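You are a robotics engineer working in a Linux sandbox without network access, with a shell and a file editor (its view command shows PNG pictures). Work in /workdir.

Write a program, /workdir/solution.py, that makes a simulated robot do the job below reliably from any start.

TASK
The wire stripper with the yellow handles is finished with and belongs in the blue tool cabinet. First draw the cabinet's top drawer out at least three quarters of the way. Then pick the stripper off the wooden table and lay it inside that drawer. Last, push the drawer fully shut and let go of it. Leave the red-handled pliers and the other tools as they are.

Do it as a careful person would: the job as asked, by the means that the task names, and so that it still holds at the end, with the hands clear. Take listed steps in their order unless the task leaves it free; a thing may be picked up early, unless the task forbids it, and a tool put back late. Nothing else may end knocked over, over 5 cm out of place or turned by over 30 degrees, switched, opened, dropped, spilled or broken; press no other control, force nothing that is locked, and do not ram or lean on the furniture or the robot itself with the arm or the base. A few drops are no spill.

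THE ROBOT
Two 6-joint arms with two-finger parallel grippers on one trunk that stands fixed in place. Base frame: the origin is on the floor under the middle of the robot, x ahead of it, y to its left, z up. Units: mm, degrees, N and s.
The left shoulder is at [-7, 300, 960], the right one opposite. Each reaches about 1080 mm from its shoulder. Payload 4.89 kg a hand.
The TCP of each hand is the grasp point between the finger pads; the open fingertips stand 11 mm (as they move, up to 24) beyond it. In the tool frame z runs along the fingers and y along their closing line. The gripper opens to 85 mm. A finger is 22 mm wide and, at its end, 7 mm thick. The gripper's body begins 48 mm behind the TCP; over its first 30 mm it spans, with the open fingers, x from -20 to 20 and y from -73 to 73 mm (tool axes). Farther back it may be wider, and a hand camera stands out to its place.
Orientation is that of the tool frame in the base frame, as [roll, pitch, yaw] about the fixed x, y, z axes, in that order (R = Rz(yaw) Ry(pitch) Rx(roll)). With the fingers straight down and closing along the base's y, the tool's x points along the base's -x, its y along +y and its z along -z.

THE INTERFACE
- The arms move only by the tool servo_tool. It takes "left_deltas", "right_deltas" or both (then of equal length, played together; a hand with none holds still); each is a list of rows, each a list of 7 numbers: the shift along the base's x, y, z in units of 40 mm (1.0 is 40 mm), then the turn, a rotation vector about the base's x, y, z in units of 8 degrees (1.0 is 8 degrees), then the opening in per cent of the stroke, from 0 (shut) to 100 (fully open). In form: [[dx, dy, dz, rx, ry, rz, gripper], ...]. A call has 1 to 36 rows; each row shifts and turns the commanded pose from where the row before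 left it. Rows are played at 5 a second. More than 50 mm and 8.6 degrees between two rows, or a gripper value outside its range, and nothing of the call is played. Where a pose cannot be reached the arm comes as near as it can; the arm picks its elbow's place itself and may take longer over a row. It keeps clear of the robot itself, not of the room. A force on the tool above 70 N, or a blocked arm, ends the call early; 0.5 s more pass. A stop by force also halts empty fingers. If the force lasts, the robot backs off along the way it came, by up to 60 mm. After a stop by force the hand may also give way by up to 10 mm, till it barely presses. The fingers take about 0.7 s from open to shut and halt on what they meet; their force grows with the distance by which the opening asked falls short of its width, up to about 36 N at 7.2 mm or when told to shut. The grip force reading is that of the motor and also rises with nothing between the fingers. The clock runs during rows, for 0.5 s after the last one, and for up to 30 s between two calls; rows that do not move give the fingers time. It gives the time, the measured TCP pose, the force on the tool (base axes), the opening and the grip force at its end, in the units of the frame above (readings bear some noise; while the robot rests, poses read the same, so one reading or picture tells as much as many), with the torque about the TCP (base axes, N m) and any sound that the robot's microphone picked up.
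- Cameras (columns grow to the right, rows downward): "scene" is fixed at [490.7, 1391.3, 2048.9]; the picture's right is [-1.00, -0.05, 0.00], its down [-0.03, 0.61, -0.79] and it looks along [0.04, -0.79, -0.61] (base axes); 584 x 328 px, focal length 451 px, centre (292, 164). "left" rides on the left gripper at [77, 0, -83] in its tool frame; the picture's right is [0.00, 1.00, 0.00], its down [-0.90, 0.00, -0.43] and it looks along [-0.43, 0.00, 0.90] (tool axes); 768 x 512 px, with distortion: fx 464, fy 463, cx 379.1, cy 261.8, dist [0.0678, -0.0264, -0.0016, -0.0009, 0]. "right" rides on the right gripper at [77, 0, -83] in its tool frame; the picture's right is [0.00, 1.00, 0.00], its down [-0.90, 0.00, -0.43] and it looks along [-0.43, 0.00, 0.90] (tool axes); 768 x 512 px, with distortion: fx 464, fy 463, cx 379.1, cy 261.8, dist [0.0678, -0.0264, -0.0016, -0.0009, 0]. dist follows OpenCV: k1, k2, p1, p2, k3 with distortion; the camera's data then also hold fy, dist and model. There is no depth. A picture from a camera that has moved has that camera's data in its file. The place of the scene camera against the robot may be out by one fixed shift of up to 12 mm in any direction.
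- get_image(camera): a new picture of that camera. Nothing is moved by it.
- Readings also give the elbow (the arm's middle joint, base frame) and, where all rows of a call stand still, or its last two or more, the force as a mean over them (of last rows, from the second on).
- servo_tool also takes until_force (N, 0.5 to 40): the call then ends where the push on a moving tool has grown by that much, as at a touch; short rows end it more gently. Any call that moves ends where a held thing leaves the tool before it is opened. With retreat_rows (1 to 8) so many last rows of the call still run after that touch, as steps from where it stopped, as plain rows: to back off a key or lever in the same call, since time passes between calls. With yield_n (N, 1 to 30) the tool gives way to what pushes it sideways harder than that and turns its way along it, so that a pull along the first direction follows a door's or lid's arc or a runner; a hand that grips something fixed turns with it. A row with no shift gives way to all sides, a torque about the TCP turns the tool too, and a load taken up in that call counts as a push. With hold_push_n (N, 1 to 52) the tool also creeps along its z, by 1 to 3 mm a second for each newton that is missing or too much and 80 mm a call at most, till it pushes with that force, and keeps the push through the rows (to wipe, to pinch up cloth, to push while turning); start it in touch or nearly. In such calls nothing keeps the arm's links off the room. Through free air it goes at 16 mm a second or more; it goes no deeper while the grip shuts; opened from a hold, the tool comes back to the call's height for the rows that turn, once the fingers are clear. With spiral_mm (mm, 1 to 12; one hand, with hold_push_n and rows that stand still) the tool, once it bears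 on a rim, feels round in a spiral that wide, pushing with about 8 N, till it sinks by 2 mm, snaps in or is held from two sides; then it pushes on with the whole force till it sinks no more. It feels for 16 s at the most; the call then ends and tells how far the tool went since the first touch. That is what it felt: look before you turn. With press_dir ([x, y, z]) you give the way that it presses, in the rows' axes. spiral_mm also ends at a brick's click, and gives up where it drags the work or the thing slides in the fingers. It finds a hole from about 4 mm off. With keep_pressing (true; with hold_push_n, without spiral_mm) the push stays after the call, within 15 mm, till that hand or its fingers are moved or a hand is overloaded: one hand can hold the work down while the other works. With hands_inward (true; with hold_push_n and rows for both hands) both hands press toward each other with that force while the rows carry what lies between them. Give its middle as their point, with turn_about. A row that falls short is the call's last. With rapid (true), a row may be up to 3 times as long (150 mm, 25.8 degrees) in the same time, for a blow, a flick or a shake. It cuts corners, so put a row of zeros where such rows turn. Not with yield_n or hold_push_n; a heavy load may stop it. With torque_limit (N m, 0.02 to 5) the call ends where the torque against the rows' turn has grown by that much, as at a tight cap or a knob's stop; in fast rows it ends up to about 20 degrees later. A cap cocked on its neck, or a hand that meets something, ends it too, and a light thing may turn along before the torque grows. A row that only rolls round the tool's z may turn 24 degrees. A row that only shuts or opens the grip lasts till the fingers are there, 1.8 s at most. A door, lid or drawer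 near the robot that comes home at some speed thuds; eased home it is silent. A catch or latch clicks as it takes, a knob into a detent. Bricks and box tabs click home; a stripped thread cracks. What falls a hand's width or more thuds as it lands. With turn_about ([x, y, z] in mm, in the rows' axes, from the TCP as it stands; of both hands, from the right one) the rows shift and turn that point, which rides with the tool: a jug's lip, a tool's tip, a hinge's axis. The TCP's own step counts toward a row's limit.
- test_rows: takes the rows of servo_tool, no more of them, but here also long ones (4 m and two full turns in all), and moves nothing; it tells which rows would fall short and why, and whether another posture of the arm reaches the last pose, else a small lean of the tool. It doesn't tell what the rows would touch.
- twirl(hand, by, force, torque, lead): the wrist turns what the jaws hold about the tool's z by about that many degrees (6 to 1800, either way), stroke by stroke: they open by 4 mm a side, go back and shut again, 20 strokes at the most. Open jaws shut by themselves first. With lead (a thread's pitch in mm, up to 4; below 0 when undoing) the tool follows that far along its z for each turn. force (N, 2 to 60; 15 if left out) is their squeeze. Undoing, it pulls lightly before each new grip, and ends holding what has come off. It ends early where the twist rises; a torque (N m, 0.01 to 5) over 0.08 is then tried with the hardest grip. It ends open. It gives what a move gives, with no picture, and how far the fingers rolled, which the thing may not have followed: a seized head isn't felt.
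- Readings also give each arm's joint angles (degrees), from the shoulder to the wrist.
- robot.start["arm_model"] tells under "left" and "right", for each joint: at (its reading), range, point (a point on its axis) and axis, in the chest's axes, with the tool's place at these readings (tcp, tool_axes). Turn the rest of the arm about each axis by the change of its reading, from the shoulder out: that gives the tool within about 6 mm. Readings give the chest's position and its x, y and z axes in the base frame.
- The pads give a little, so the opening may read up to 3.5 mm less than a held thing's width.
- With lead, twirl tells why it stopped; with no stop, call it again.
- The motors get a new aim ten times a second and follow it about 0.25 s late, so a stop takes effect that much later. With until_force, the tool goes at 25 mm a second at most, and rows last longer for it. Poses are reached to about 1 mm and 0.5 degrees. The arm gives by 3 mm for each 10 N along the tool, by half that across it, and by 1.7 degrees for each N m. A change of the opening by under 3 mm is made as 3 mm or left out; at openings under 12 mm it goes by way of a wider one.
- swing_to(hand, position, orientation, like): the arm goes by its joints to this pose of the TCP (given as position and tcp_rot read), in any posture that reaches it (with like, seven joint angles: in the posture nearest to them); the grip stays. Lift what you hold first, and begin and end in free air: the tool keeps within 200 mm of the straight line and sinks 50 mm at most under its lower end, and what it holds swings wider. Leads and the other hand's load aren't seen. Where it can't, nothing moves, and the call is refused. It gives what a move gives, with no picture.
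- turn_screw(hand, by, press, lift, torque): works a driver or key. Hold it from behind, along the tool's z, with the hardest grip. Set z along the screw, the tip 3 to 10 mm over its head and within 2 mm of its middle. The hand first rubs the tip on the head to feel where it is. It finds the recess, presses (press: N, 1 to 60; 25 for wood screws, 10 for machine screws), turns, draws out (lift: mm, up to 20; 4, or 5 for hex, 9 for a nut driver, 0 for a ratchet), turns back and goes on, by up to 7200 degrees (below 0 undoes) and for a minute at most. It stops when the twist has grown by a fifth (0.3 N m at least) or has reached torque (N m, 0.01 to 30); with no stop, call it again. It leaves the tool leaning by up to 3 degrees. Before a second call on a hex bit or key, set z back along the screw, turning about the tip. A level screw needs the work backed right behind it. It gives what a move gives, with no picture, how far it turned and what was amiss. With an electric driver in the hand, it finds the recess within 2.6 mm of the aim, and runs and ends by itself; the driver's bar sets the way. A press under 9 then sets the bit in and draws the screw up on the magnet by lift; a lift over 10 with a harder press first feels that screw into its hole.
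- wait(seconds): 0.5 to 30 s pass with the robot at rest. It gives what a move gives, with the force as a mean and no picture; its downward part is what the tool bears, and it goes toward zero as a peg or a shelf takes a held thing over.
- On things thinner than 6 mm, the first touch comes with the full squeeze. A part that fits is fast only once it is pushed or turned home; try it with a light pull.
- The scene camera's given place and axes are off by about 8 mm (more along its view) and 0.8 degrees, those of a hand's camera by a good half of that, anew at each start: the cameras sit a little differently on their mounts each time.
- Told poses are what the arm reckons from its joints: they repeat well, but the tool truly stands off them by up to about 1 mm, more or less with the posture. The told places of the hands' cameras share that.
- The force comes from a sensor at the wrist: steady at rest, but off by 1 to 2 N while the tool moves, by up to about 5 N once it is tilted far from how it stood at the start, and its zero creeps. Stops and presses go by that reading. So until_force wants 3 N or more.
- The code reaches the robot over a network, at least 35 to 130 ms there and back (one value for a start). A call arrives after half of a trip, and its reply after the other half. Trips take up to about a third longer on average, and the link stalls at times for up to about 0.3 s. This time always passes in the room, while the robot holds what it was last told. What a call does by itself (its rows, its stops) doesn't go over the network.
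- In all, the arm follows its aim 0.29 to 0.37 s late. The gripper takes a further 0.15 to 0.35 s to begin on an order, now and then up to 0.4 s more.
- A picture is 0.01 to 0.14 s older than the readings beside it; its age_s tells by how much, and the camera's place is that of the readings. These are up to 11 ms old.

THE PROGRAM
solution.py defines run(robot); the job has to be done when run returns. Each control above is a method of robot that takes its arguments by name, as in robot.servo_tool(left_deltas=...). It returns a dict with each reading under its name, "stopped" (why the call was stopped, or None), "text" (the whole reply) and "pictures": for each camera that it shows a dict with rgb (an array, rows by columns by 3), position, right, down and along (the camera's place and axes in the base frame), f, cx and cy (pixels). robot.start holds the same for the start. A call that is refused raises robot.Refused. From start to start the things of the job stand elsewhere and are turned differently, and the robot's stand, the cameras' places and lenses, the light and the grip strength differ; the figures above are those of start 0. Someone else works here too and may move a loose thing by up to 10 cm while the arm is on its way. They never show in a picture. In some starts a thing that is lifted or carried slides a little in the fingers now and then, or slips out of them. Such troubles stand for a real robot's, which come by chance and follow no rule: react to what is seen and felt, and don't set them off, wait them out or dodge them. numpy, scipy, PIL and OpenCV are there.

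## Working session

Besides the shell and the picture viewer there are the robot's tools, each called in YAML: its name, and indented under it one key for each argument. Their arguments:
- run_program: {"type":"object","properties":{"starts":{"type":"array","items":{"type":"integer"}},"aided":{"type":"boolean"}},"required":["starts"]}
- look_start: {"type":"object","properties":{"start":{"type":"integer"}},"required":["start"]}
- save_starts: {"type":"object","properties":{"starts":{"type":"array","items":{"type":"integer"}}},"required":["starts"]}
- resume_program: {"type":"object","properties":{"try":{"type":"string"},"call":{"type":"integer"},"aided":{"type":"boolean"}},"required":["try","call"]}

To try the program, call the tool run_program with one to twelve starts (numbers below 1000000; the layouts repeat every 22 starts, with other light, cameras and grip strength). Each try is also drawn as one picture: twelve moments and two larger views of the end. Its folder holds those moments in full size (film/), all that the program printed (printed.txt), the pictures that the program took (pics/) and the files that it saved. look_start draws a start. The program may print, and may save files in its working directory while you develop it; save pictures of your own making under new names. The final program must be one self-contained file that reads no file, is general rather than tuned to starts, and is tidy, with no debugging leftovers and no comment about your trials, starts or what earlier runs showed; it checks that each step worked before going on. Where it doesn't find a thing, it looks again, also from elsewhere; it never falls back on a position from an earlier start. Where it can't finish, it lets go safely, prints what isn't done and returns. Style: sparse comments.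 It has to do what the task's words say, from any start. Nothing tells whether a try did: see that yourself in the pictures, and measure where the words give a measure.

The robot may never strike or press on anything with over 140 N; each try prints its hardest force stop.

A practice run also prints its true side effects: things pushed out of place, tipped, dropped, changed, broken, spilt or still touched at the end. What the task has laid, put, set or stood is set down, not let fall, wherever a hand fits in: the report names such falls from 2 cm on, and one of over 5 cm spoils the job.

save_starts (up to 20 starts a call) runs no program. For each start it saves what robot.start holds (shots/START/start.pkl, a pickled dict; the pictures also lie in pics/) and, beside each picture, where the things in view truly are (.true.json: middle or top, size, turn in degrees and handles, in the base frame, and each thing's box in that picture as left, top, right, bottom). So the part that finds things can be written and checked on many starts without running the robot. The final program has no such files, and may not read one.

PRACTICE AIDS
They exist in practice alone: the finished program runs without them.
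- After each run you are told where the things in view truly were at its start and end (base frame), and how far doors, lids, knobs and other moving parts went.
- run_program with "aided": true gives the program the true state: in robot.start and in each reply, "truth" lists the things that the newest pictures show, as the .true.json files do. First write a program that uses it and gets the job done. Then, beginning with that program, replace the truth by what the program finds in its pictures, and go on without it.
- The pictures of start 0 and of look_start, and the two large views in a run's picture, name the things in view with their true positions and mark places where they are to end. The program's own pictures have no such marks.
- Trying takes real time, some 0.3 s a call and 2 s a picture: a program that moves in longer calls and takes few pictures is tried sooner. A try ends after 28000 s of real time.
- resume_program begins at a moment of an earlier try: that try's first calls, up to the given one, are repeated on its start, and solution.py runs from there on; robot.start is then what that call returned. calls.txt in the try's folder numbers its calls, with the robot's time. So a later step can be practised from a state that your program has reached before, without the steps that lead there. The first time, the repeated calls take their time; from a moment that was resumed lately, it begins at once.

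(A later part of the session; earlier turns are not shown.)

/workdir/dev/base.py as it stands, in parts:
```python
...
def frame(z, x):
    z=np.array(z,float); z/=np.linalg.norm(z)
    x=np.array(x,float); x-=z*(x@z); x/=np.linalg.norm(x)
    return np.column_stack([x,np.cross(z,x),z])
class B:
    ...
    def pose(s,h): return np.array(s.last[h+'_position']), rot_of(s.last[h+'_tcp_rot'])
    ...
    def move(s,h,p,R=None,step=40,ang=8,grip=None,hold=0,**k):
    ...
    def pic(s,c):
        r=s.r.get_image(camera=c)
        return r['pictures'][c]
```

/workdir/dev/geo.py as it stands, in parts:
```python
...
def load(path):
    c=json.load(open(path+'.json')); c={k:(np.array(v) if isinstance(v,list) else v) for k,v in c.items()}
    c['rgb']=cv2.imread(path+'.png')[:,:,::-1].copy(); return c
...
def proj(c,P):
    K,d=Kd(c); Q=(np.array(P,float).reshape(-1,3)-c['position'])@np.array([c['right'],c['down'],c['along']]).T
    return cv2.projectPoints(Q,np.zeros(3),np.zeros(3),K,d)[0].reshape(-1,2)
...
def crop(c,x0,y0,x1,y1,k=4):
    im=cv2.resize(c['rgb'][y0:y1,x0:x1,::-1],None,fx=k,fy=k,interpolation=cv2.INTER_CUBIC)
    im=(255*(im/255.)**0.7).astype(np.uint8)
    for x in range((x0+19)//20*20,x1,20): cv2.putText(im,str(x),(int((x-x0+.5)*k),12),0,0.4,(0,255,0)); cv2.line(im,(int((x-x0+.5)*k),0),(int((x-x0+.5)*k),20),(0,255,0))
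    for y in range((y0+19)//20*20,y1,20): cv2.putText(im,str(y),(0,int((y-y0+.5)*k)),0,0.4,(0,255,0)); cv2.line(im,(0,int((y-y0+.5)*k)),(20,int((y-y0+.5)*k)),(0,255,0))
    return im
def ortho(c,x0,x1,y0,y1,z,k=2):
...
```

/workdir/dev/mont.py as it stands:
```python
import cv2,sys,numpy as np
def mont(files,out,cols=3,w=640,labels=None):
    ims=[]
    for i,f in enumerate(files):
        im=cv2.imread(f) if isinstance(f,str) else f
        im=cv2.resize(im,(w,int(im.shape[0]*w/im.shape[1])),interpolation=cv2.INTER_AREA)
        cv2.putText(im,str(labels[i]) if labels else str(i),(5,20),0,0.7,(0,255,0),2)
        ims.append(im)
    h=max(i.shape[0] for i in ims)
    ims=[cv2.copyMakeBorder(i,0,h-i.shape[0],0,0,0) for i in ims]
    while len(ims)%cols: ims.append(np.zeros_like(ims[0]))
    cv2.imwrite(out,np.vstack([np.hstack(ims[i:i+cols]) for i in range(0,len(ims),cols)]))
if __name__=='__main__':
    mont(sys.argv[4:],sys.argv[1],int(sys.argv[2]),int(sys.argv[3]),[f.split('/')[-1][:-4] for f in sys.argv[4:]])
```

```bash
cd /workdir/dev; python3 -c "
from geo import *
from mont import *
ims=[];lab=[]
for s in [4,14,17,19,11]:
    for c in ['scene','left','right']:
        im=cv2.GaussianBlur(load(f'../shots/{s}/pics/000_{c}')['rgb'].astype(np.float32),(0,0),0.8)
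        R,G,B=im[...,0],im[...,1],im[...,2]
        b=(B-R)/(B+R+8)
        y=(G-B)/(R-B+20)*np.clip((R-B-30)/40,0,1)
        o=np.stack([np.clip((b-0.25)/0.2,0,1),np.clip((y-0.55)/0.2,0,1),np.clip((45-im.max(2))/25,0,1)*.5],-1)
        ims.append((o*255).astype(np.uint8));lab.append(f'{s}{c}')
mont(ims,'m.png',3,560,lab)
"
```

```text
<string>:10: RuntimeWarning: divide by zero encountered in divide
<string>:10: RuntimeWarning: invalid value encountered in multiply
<string>:12: RuntimeWarning: invalid value encountered in cast
```

View /workdir/dev/m.png

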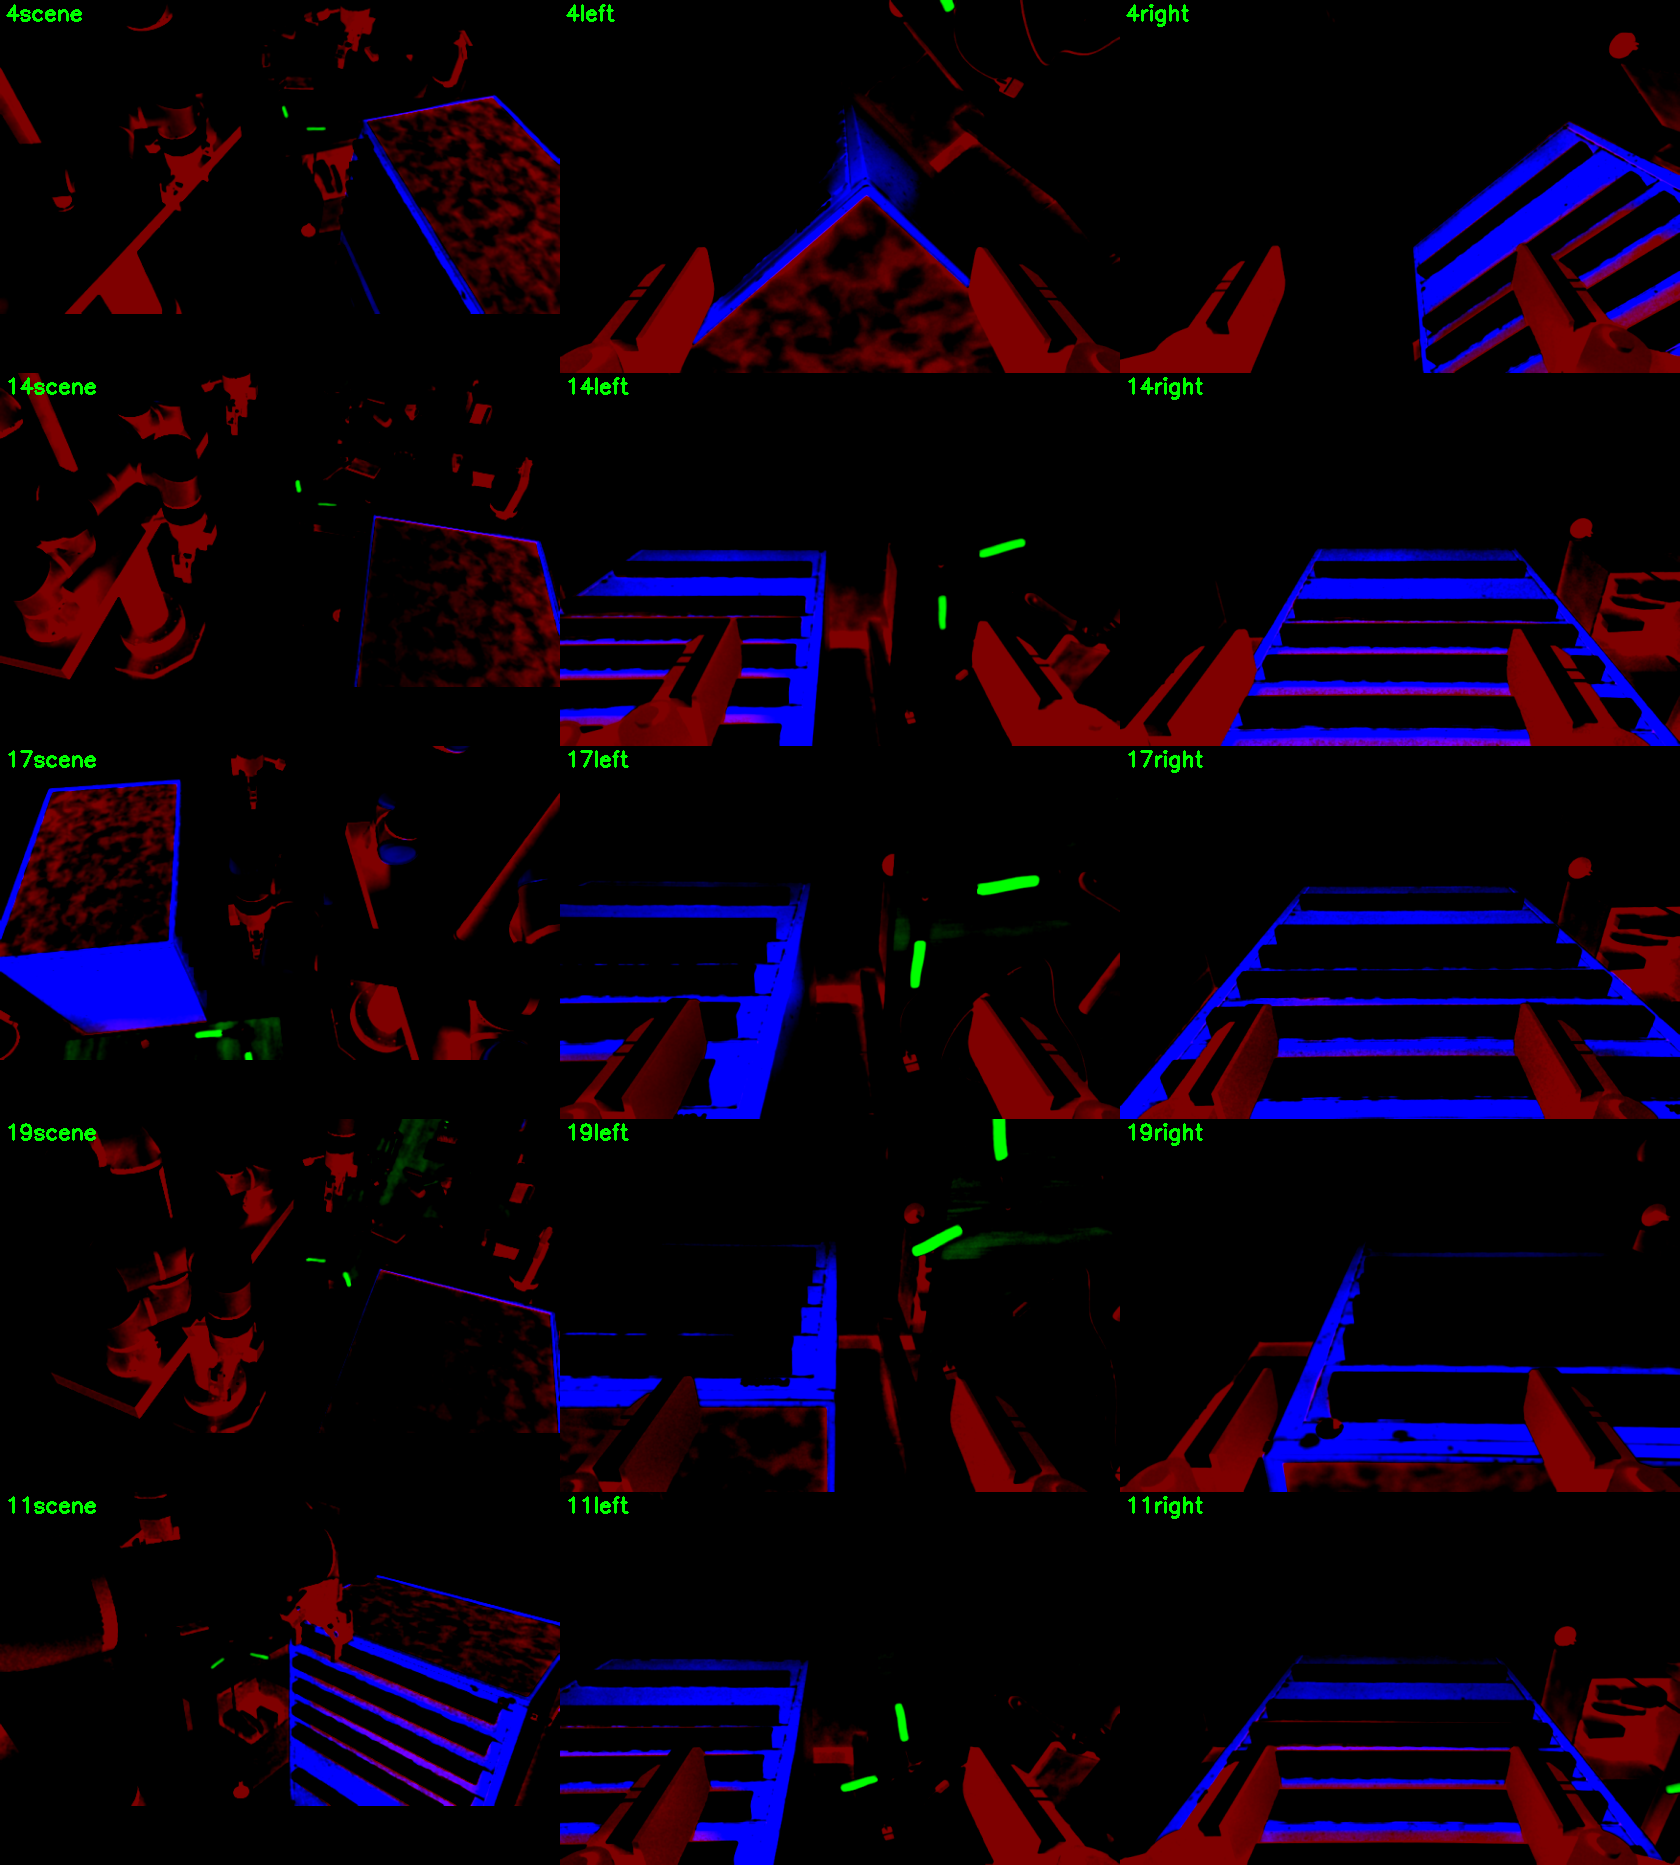

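```bash
cd /workdir/dev; python3 -c "
from geo import *
from scipy.spatial.transform import Rotation as Rot
import pickle
rows=[]
for s in [3,13,5]:
    c=load(f'../shots/{s}/pics/000_left'); st=pickle.load(open(f'../shots/{s}/start.pkl','rb'))
    R=Rot.from_euler('xyz',st['left_tcp_rot'],degrees=True).as_matrix();p=np.array(st['left_position'])
    ims=[]
    for sg,x0 in [(-1,40),(1,500)]:
        im=crop(c,x0,330,x0+230,512,3)
        P=np.array([[x,sg*y,z] for x in(11,-11) for y in(42.5,49.5) for z in(11,-26.5)])
        for u in proj(c,p+P@R.T): cv2.circle(im,(int((u[0]-x0+.5)*3),int((u[1]-330+.5)*3)),3,(0,0,255),-1)
        ims.append(im)
    rows.append(np.hstack(ims))
cv2.imwrite('m.png',np.vstack(rows))
"
cd /workdir; cat dev/base.py > solution.py; cat >> solution.py <<'E'

def run(robot):
    b=B(robot)
    def F(yaw): return frame([0,0,-1],[-np.cos(np.radians(yaw)),-np.sin(np.radians(yaw)),0])
    b.move('left',[610,230,1020],F(0)); b.pic('left')
    b.move('left',[620,230,900],F(0)); b.pic('left')
    b.move('left',[640,250,850],F(-45)); b.pic('left')
    b.move('left',[640,230,900],F(135*0+60)); b.pic('left')
    b.move('left',[638,201,850],F(-123),grip=45,hold=3); b.pic('left')
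    b.move('left',[638,201,800],F(-123)); b.pic('left')
    b.move('left',[638,201,770],F(-123),step=3,until_force=4); b.pic('left')
    p,_=b.pose('left')
    b.move('left',p+[0,0,3],F(-123))
    b.move('left',p+[0,0,3],F(-123),grip=0,hold=4); b.pic('left')
    b.move('left',p+[0,0,40],F(-123),step=10); b.pic('left')
    b.move('left',p+[0,0,200],F(-123),step=20); b.pic('left'); b.pic('scene')
    b.move('right',[560,-90,1000],frame([0.1,1,-.5],[0,0,-1])); b.pic('right')
    r=robot.wait(seconds=10); print(r['text']); b.pic('right'); b.pic('left')
E
```

```text
(no output)
```

View /workdir/dev/m.png

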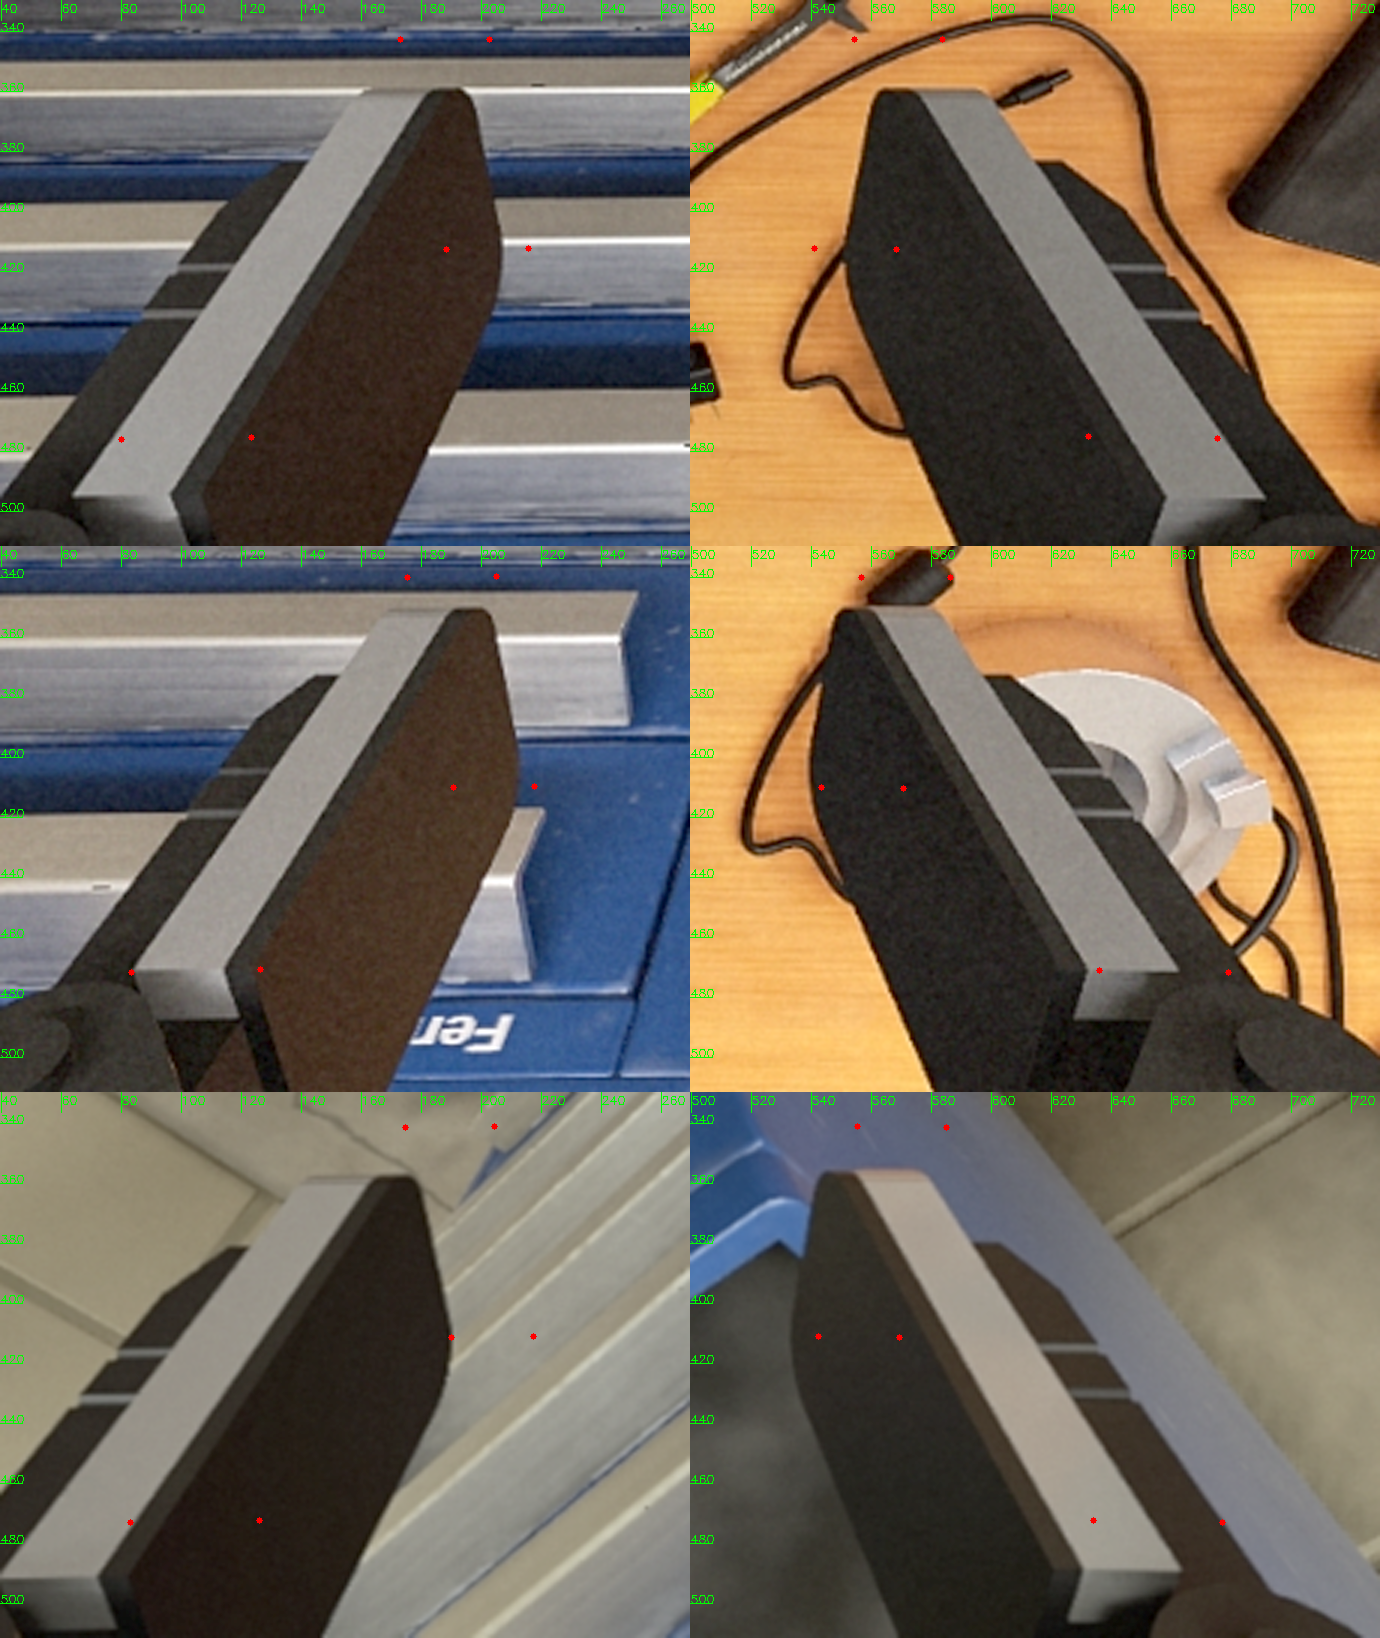

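run_program:
  starts: [0]

```text
start 0: the program ran to its end; ended at 41 s after 27 calls; force stops 0; side effects: none; picture: runs/005_start0/film.png
truly, at the start (base frame, mm): top tool cabinet drawer middle [901.0, -320.0, 872.0], slid to 0.0 (shut 0.0, open 375.0); wire stripper middle [661.0, 237.0, 766.0], turned -123.0 degrees
truly, at the end (base frame, mm): top tool cabinet drawer middle [901.0, -320.0, 872.0], slid to 0.0 (shut 0.0, open 375.0); wire stripper middle [661.0, 237.0, 766.0], turned -123.0 degrees; barrel plug middle [717.0, 334.0, 764.0], turned -57.0 degrees; pliers handle middle [599.0, 362.0, 764.0], turned to 34.0 degrees (shut 0.0, open 48.0); plug tail middle [739.0, 312.0, 766.0]; stripper handle middle [761.0, 242.0, 766.0], turned to 90.0 degrees (shut 7.0, open 105.0); ferrite bead middle [765.0, 295.0, 768.0], turned -38.0 degrees; long-nose pliers middle [567.0, 365.0, 765.0], turned 81.0 degrees; adjustable wrench middle [630.0, 440.0, 773.0], turned -122.0 degrees; machined hub middle [845.0, 350.0, 784.0], turned -74.0 degrees; leather wallet middle [737.0, 483.0, 770.0], turned -107.0 degrees; wallet flap middle [737.0, 484.0, 776.0], turned to -0.0 degrees (shut 0.0, open 178.0); adapter plug middle [873.0, 204.0, 769.0], turned -70.0 degrees; adapter cord middle [876.0, 425.0, 764.0]; adapter lead middle [920.0, 394.0, 772.0]; pinion middle [633.0, 576.0, 836.0], turned to 0.0 degrees (shut -60.0, open 150.0)
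truly, parts that move: top tool cabinet drawer slides from 0 (shut) to 375 (open) mm: 0 at the start, 0 to 0 on the way, 0 at the end; pliers handle turns from 0 (shut) to 48 (open) degrees: 34 at the start, 34 to 34 on the way, 34 at the end; stripper handle turns from 7 (shut) to 105 (open) degrees: 90 at the start, 90 to 90 on the way, 90 at the end; short claw finger turns from 26 (shut) to -9 (open) degrees: 0 at the start, 0 to 0 on the way, 0 at the end; medium claw finger turns from 26 (shut) to -9 (open) degrees: 0 at the start, 0 to 0 on the way, 0 at the end; claw hub slides from -16 (shut) to 5 (open) mm: -0 at the start, -0 to -0 on the way, -0 at the end; thumb screw turns from -900 (shut) to 540 (open) degrees: 0 at the start, 0 to 0 on the way, 0 at the end; sliding jaw slides from -8 (shut) to 4 (open) mm: 0 at the start, 0 to 0 on the way, 0 at the end
, 130.2, 90.3, -41.5] t 6.0 None []
left -> [640 230 900] at [639.9, 229.8, 900.5] [-179.9, 0.2, -119.8] F [-0.5, 0.1, 0.1] T [0.0, -0.08, 0.03] gap 85.1 0.1 q [5.5, 22.6, 0.0, 99.8, 122.6, 90.2, 65.7] t 9.6 None []
left -> [638 201 850] at [638.6, 213.1, 869.2] [-179.8, 0.0, -12.0] F [-0.5, 0.3, -0.4] T [-0.04, -0.05, 0.04] gap 38.3 0.0 q [7.2, 25.6, 0.0, 100.6, 126.2, 90.2, 175.2] t 13.4 None []
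left -> [638 201 800] at [638.5, 214.1, 868.6] [179.7, -0.1, -11.5] F [-0.7, -0.2, 0.4] T [0.03, -0.12, 0.02] gap 38.3 0.1 q [6.9, 25.6, 0.0, 100.8, 126.5, 89.7, 175.3] t 14.6 None []
left -> [638 201 770] at [641.3, 257.6, 831.7] [172.5, -0.6, -4.2] F [-0.3, 0.0, 0.1] T [-0.03, -0.05, 0.04] gap 38.3 0.0 q [-0.3, 27.0, 0.0, 105.9, 132.9, 82.5, 175.4] t 22.2 None []
left -> [641.3 257.6 834.7] at [641.0, 258.9, 831.4] [172.5, -0.6, -4.2] F [-1.0, 0.3, 0.3] T [-0.06, -0.17, 0.05] gap 38.3 0.1 q [-0.4, 27.0, 0.0, 106.0, 132.9, 82.5, 175.3] t 23.2 None []
left -> [641.3 257.6 834.7] at [641.0, 259.8, 831.7] [172.5, -0.6, -4.2] F [-0.8, 0.2, 0.1] T [-0.04, -0.14, 0.06] gap 0.0 28.6 q [-0.5, 27.0, 0.0, 106.0, 132.9, 82.5, 175.2] t 24.8 None []
left -> [641.3 257.6 871.7] at [641.0, 260.7, 832.2] [172.5, -0.6, -4.2] F [-0.8, 0.3, 0.0] T [-0.04, -0.14, 0.05] gap 0.0 28.8 q [-0.6, 26.9, 0.0, 106.0, 132.8, 82.5, 175.1] t 25.9 None []
left -> [ 641.3  257.6 1031.7] at [641.0, 261.5, 833.2] [172.0, -0.7, -3.7] F [-0.5, -0.3, -0.3] T [0.04, -0.11, 0.01] gap 0.0 29.0 q [-0.9, 26.7, 0.0, 106.2, 132.9, 82.0, 175.3] t 26.9 None []
right -> [ 560  -90 1000] at [560.2, -90.7, 999.5] [179.4, 63.3, -96.2] F [0.7, 0.8, -0.7] T [0.08, 0.04, 0.1] gap 85.1 0.0 q [-2.4, 13.2, 0.0, 121.7, 141.1, 26.9, -82.7] t 30.3 None []
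time: 40.9
left_position: [641.0, 261.4, 833.2]
left_tcp_rot: [172.0, -0.6, -3.7]
left_contact_force: [-1.0, -0.2, -0.3]
left_mean force: [-0.72, -0.22, -0.38]
left_wrist_torque: [0.03, -0.18, 0.03]
left_finger_gap: 0.0
left_finger_force: 29.2
left_joint angles: [-0.9, 26.7, 0.0, 106.2, 132.9, 82.0, 175.3]
left_elbow: [251.1, 416.2, 1340.0]
right_position: [560.1, -90.8, 999.5]
right_tcp_rot: [179.6, 63.4, -96.1]
right_contact_force: [0.5, 0.4, -0.6]
right_mean force: [0.47, 0.53, -0.78]
right_wrist_torque: [0.09, 0.03, 0.09]
right_finger_gap: 85.1
right_finger_force: 0.0
right_joint angles: [-2.4, 13.2, 0.0, 121.8, 141.3, 26.7, -82.7]
right_elbow: [157.0, -417.2, 1374.1]
chest position: [-0.1, -0.1, 960.1]
chest axes: [[1.0, 0.0, 0.0], [0.0, 1.0, 0.0], [0.0, 0.0, 1.0]]
```

```bash
cd /workdir/dev; ls ../runs/005_start0/pics | grep png | tr '\n' ' '; python3 -c "
from geo import *
import glob
fs=sorted(glob.glob('../runs/005_start0/pics/*_left.png'))[1:5]
ims=[ortho(load(f[:-4]),590,830,140,350,768,4) for f in fs]
cv2.imwrite('m.png',np.vstack([np.hstack(ims[:2]),np.hstack(ims[2:])]))
"
```

```text
000_left.png 000_right.png 000_scene.png 002_left.png 004_left.png 007_left.png 009_left.png 012_left.png 014_left.png 017_left.png 020_left.png 022_left.png 024_left.png 025_scene.png 027_right.png 030_right.png 031_left.png 
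```

View /workdir/dev/m.png

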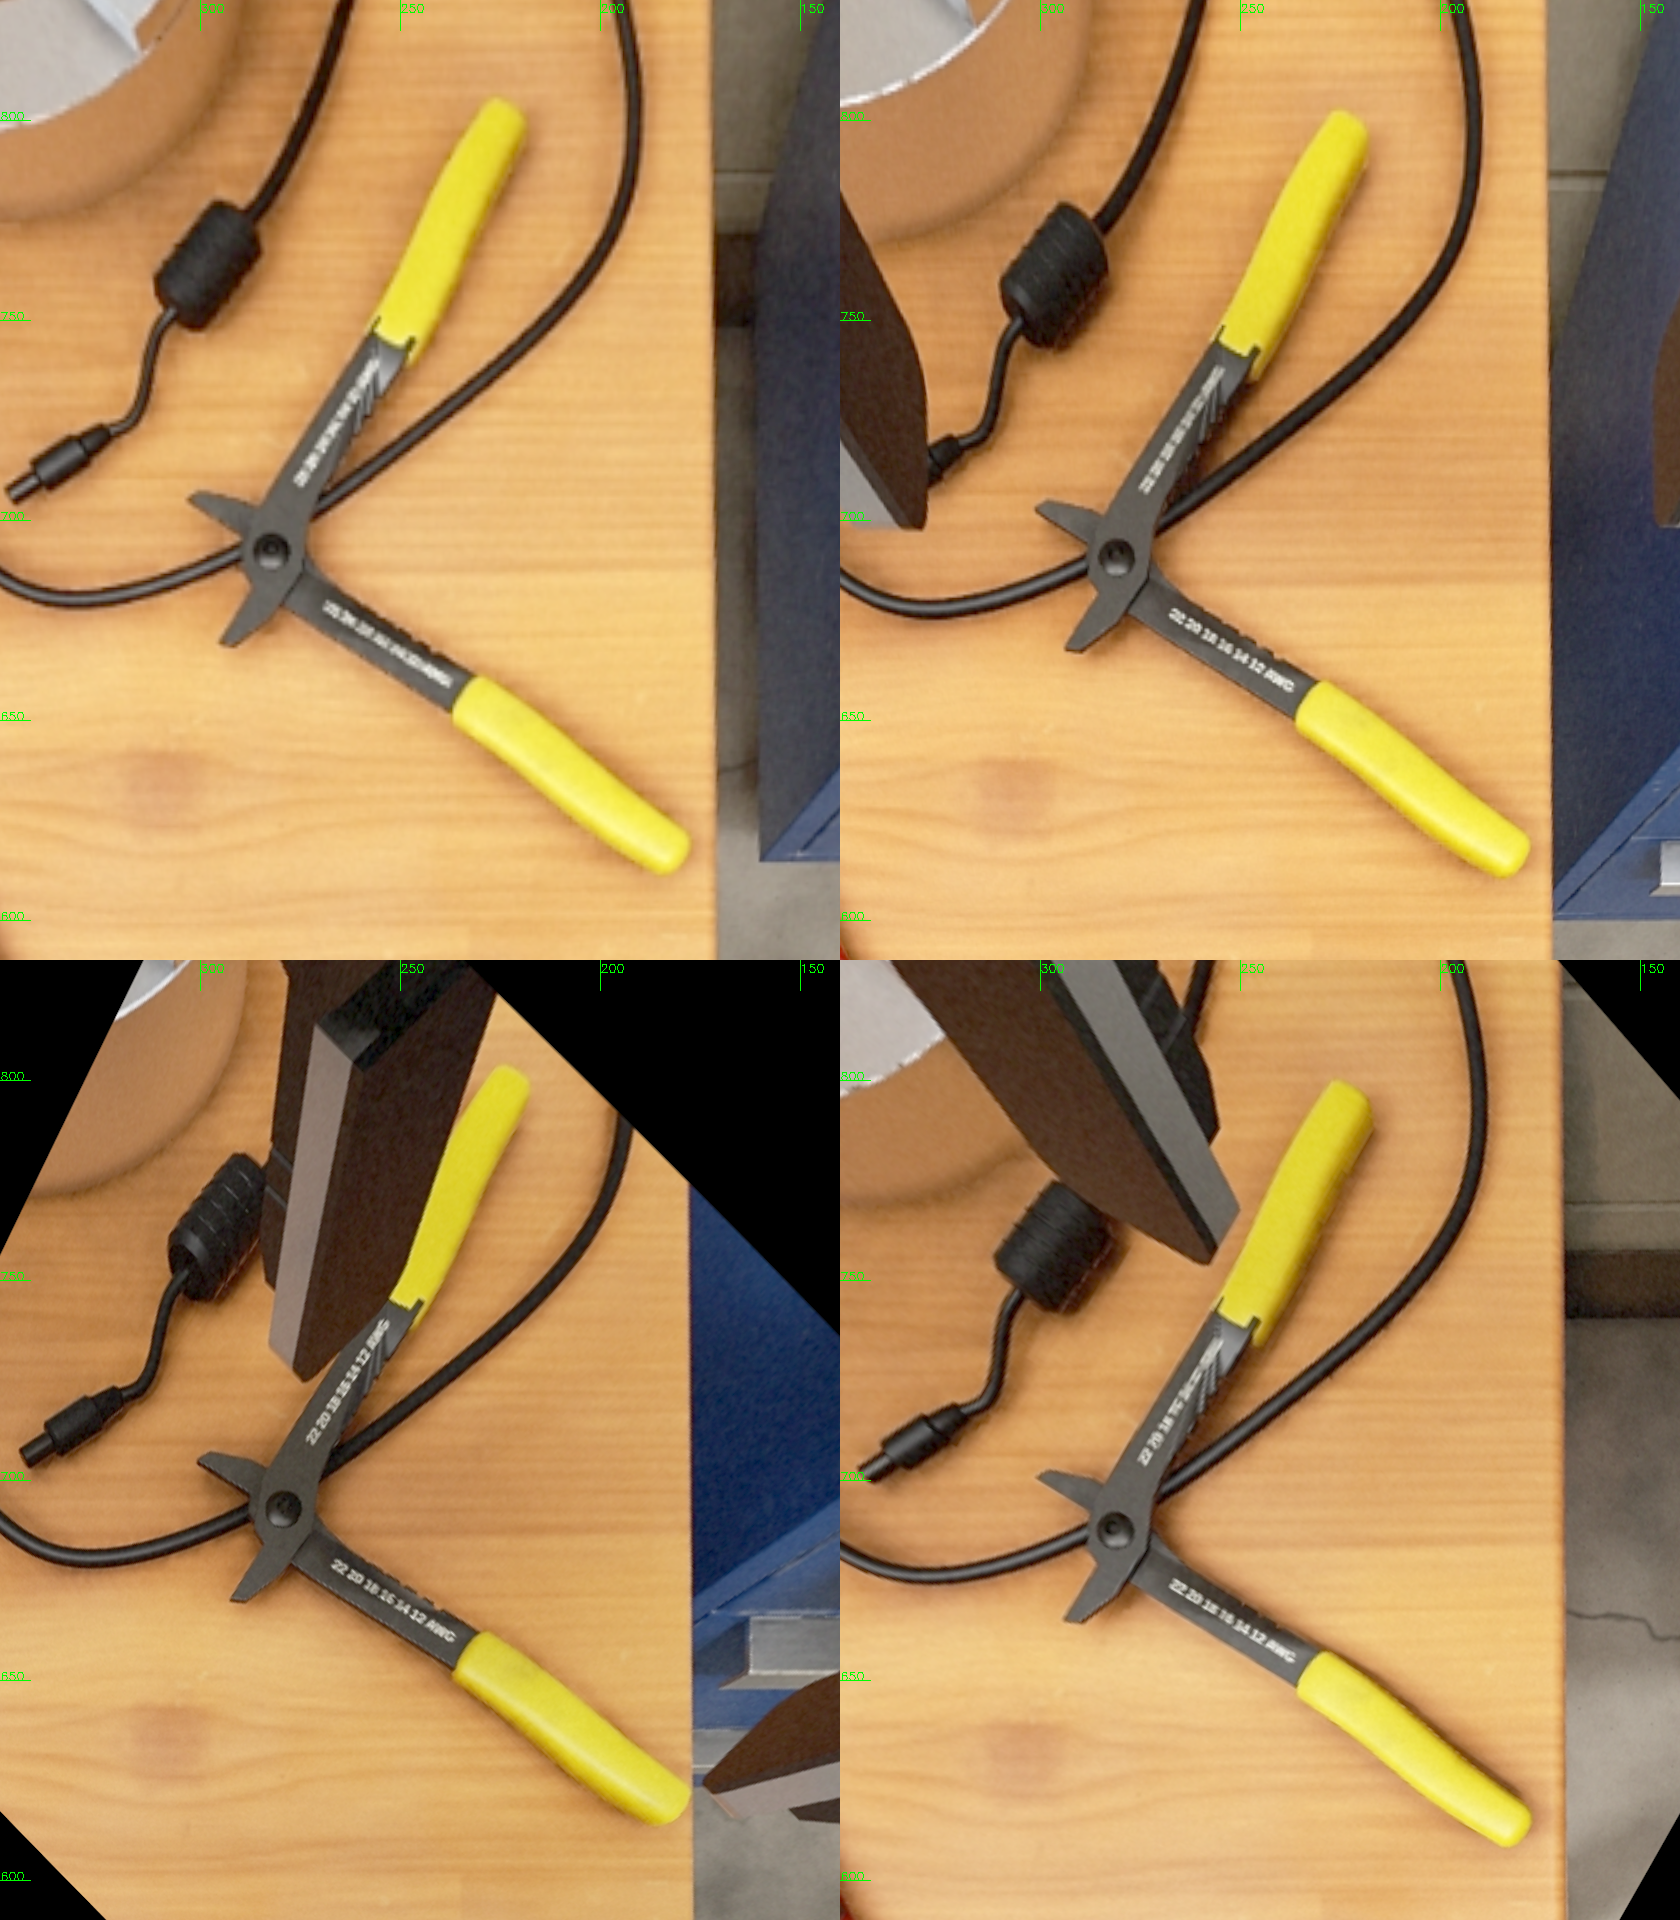

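```bash
cd /workdir/dev; python3 -c "
from geo import *
from scipy.spatial.transform import Rotation as Rot
import pickle
rows=[]
for s in [3,13,5,14,15]:
  ims=[]
  for h in ['left','right']:
    c=load(f'../shots/{s}/pics/000_{h}'); st=pickle.load(open(f'../shots/{s}/start.pkl','rb'))
    R=Rot.from_euler('xyz',st[h+'_tcp_rot'],degrees=True).as_matrix();p=np.array(st[h+'_position'])
    ys=np.r_[np.arange(-65,-30,.1),np.arange(30,65,.1)];zs=np.arange(20,-40,-.2)
    Z,Y=np.meshgrid(zs,ys,indexing='ij');P=np.stack([np.full_like(Z,11),Y,Z],-1).reshape(-1,3)
    uv=proj(c,p+P@R.T).astype(np.float32).reshape(*Z.shape,2)
    im=cv2.remap(c['rgb'][:,:,::-1].copy(),uv[...,0],uv[...,1],cv2.INTER_LINEAR); im=(255*(im/255.)**.6).astype(np.uint8)
    for y in range(-60,61,5):
        if abs(y)>30: i=int(np.argmin(abs(ys-y))); cv2.line(im,(i,0),(i,12),(0,255,0)); cv2.putText(im,str(y),(i,22),0,.35,(0,255,0))
    for z in range(-35,20,5): i=int((20-z)*5); cv2.line(im,(340,i),(360,i),(0,255,0)); cv2.putText(im,str(z),(362,i),0,.35,(0,255,0))
    ims.append(im)
  rows.append(np.hstack(ims))
cv2.imwrite('m.png',np.vstack(rows))
"
```

```text
(no output)
```

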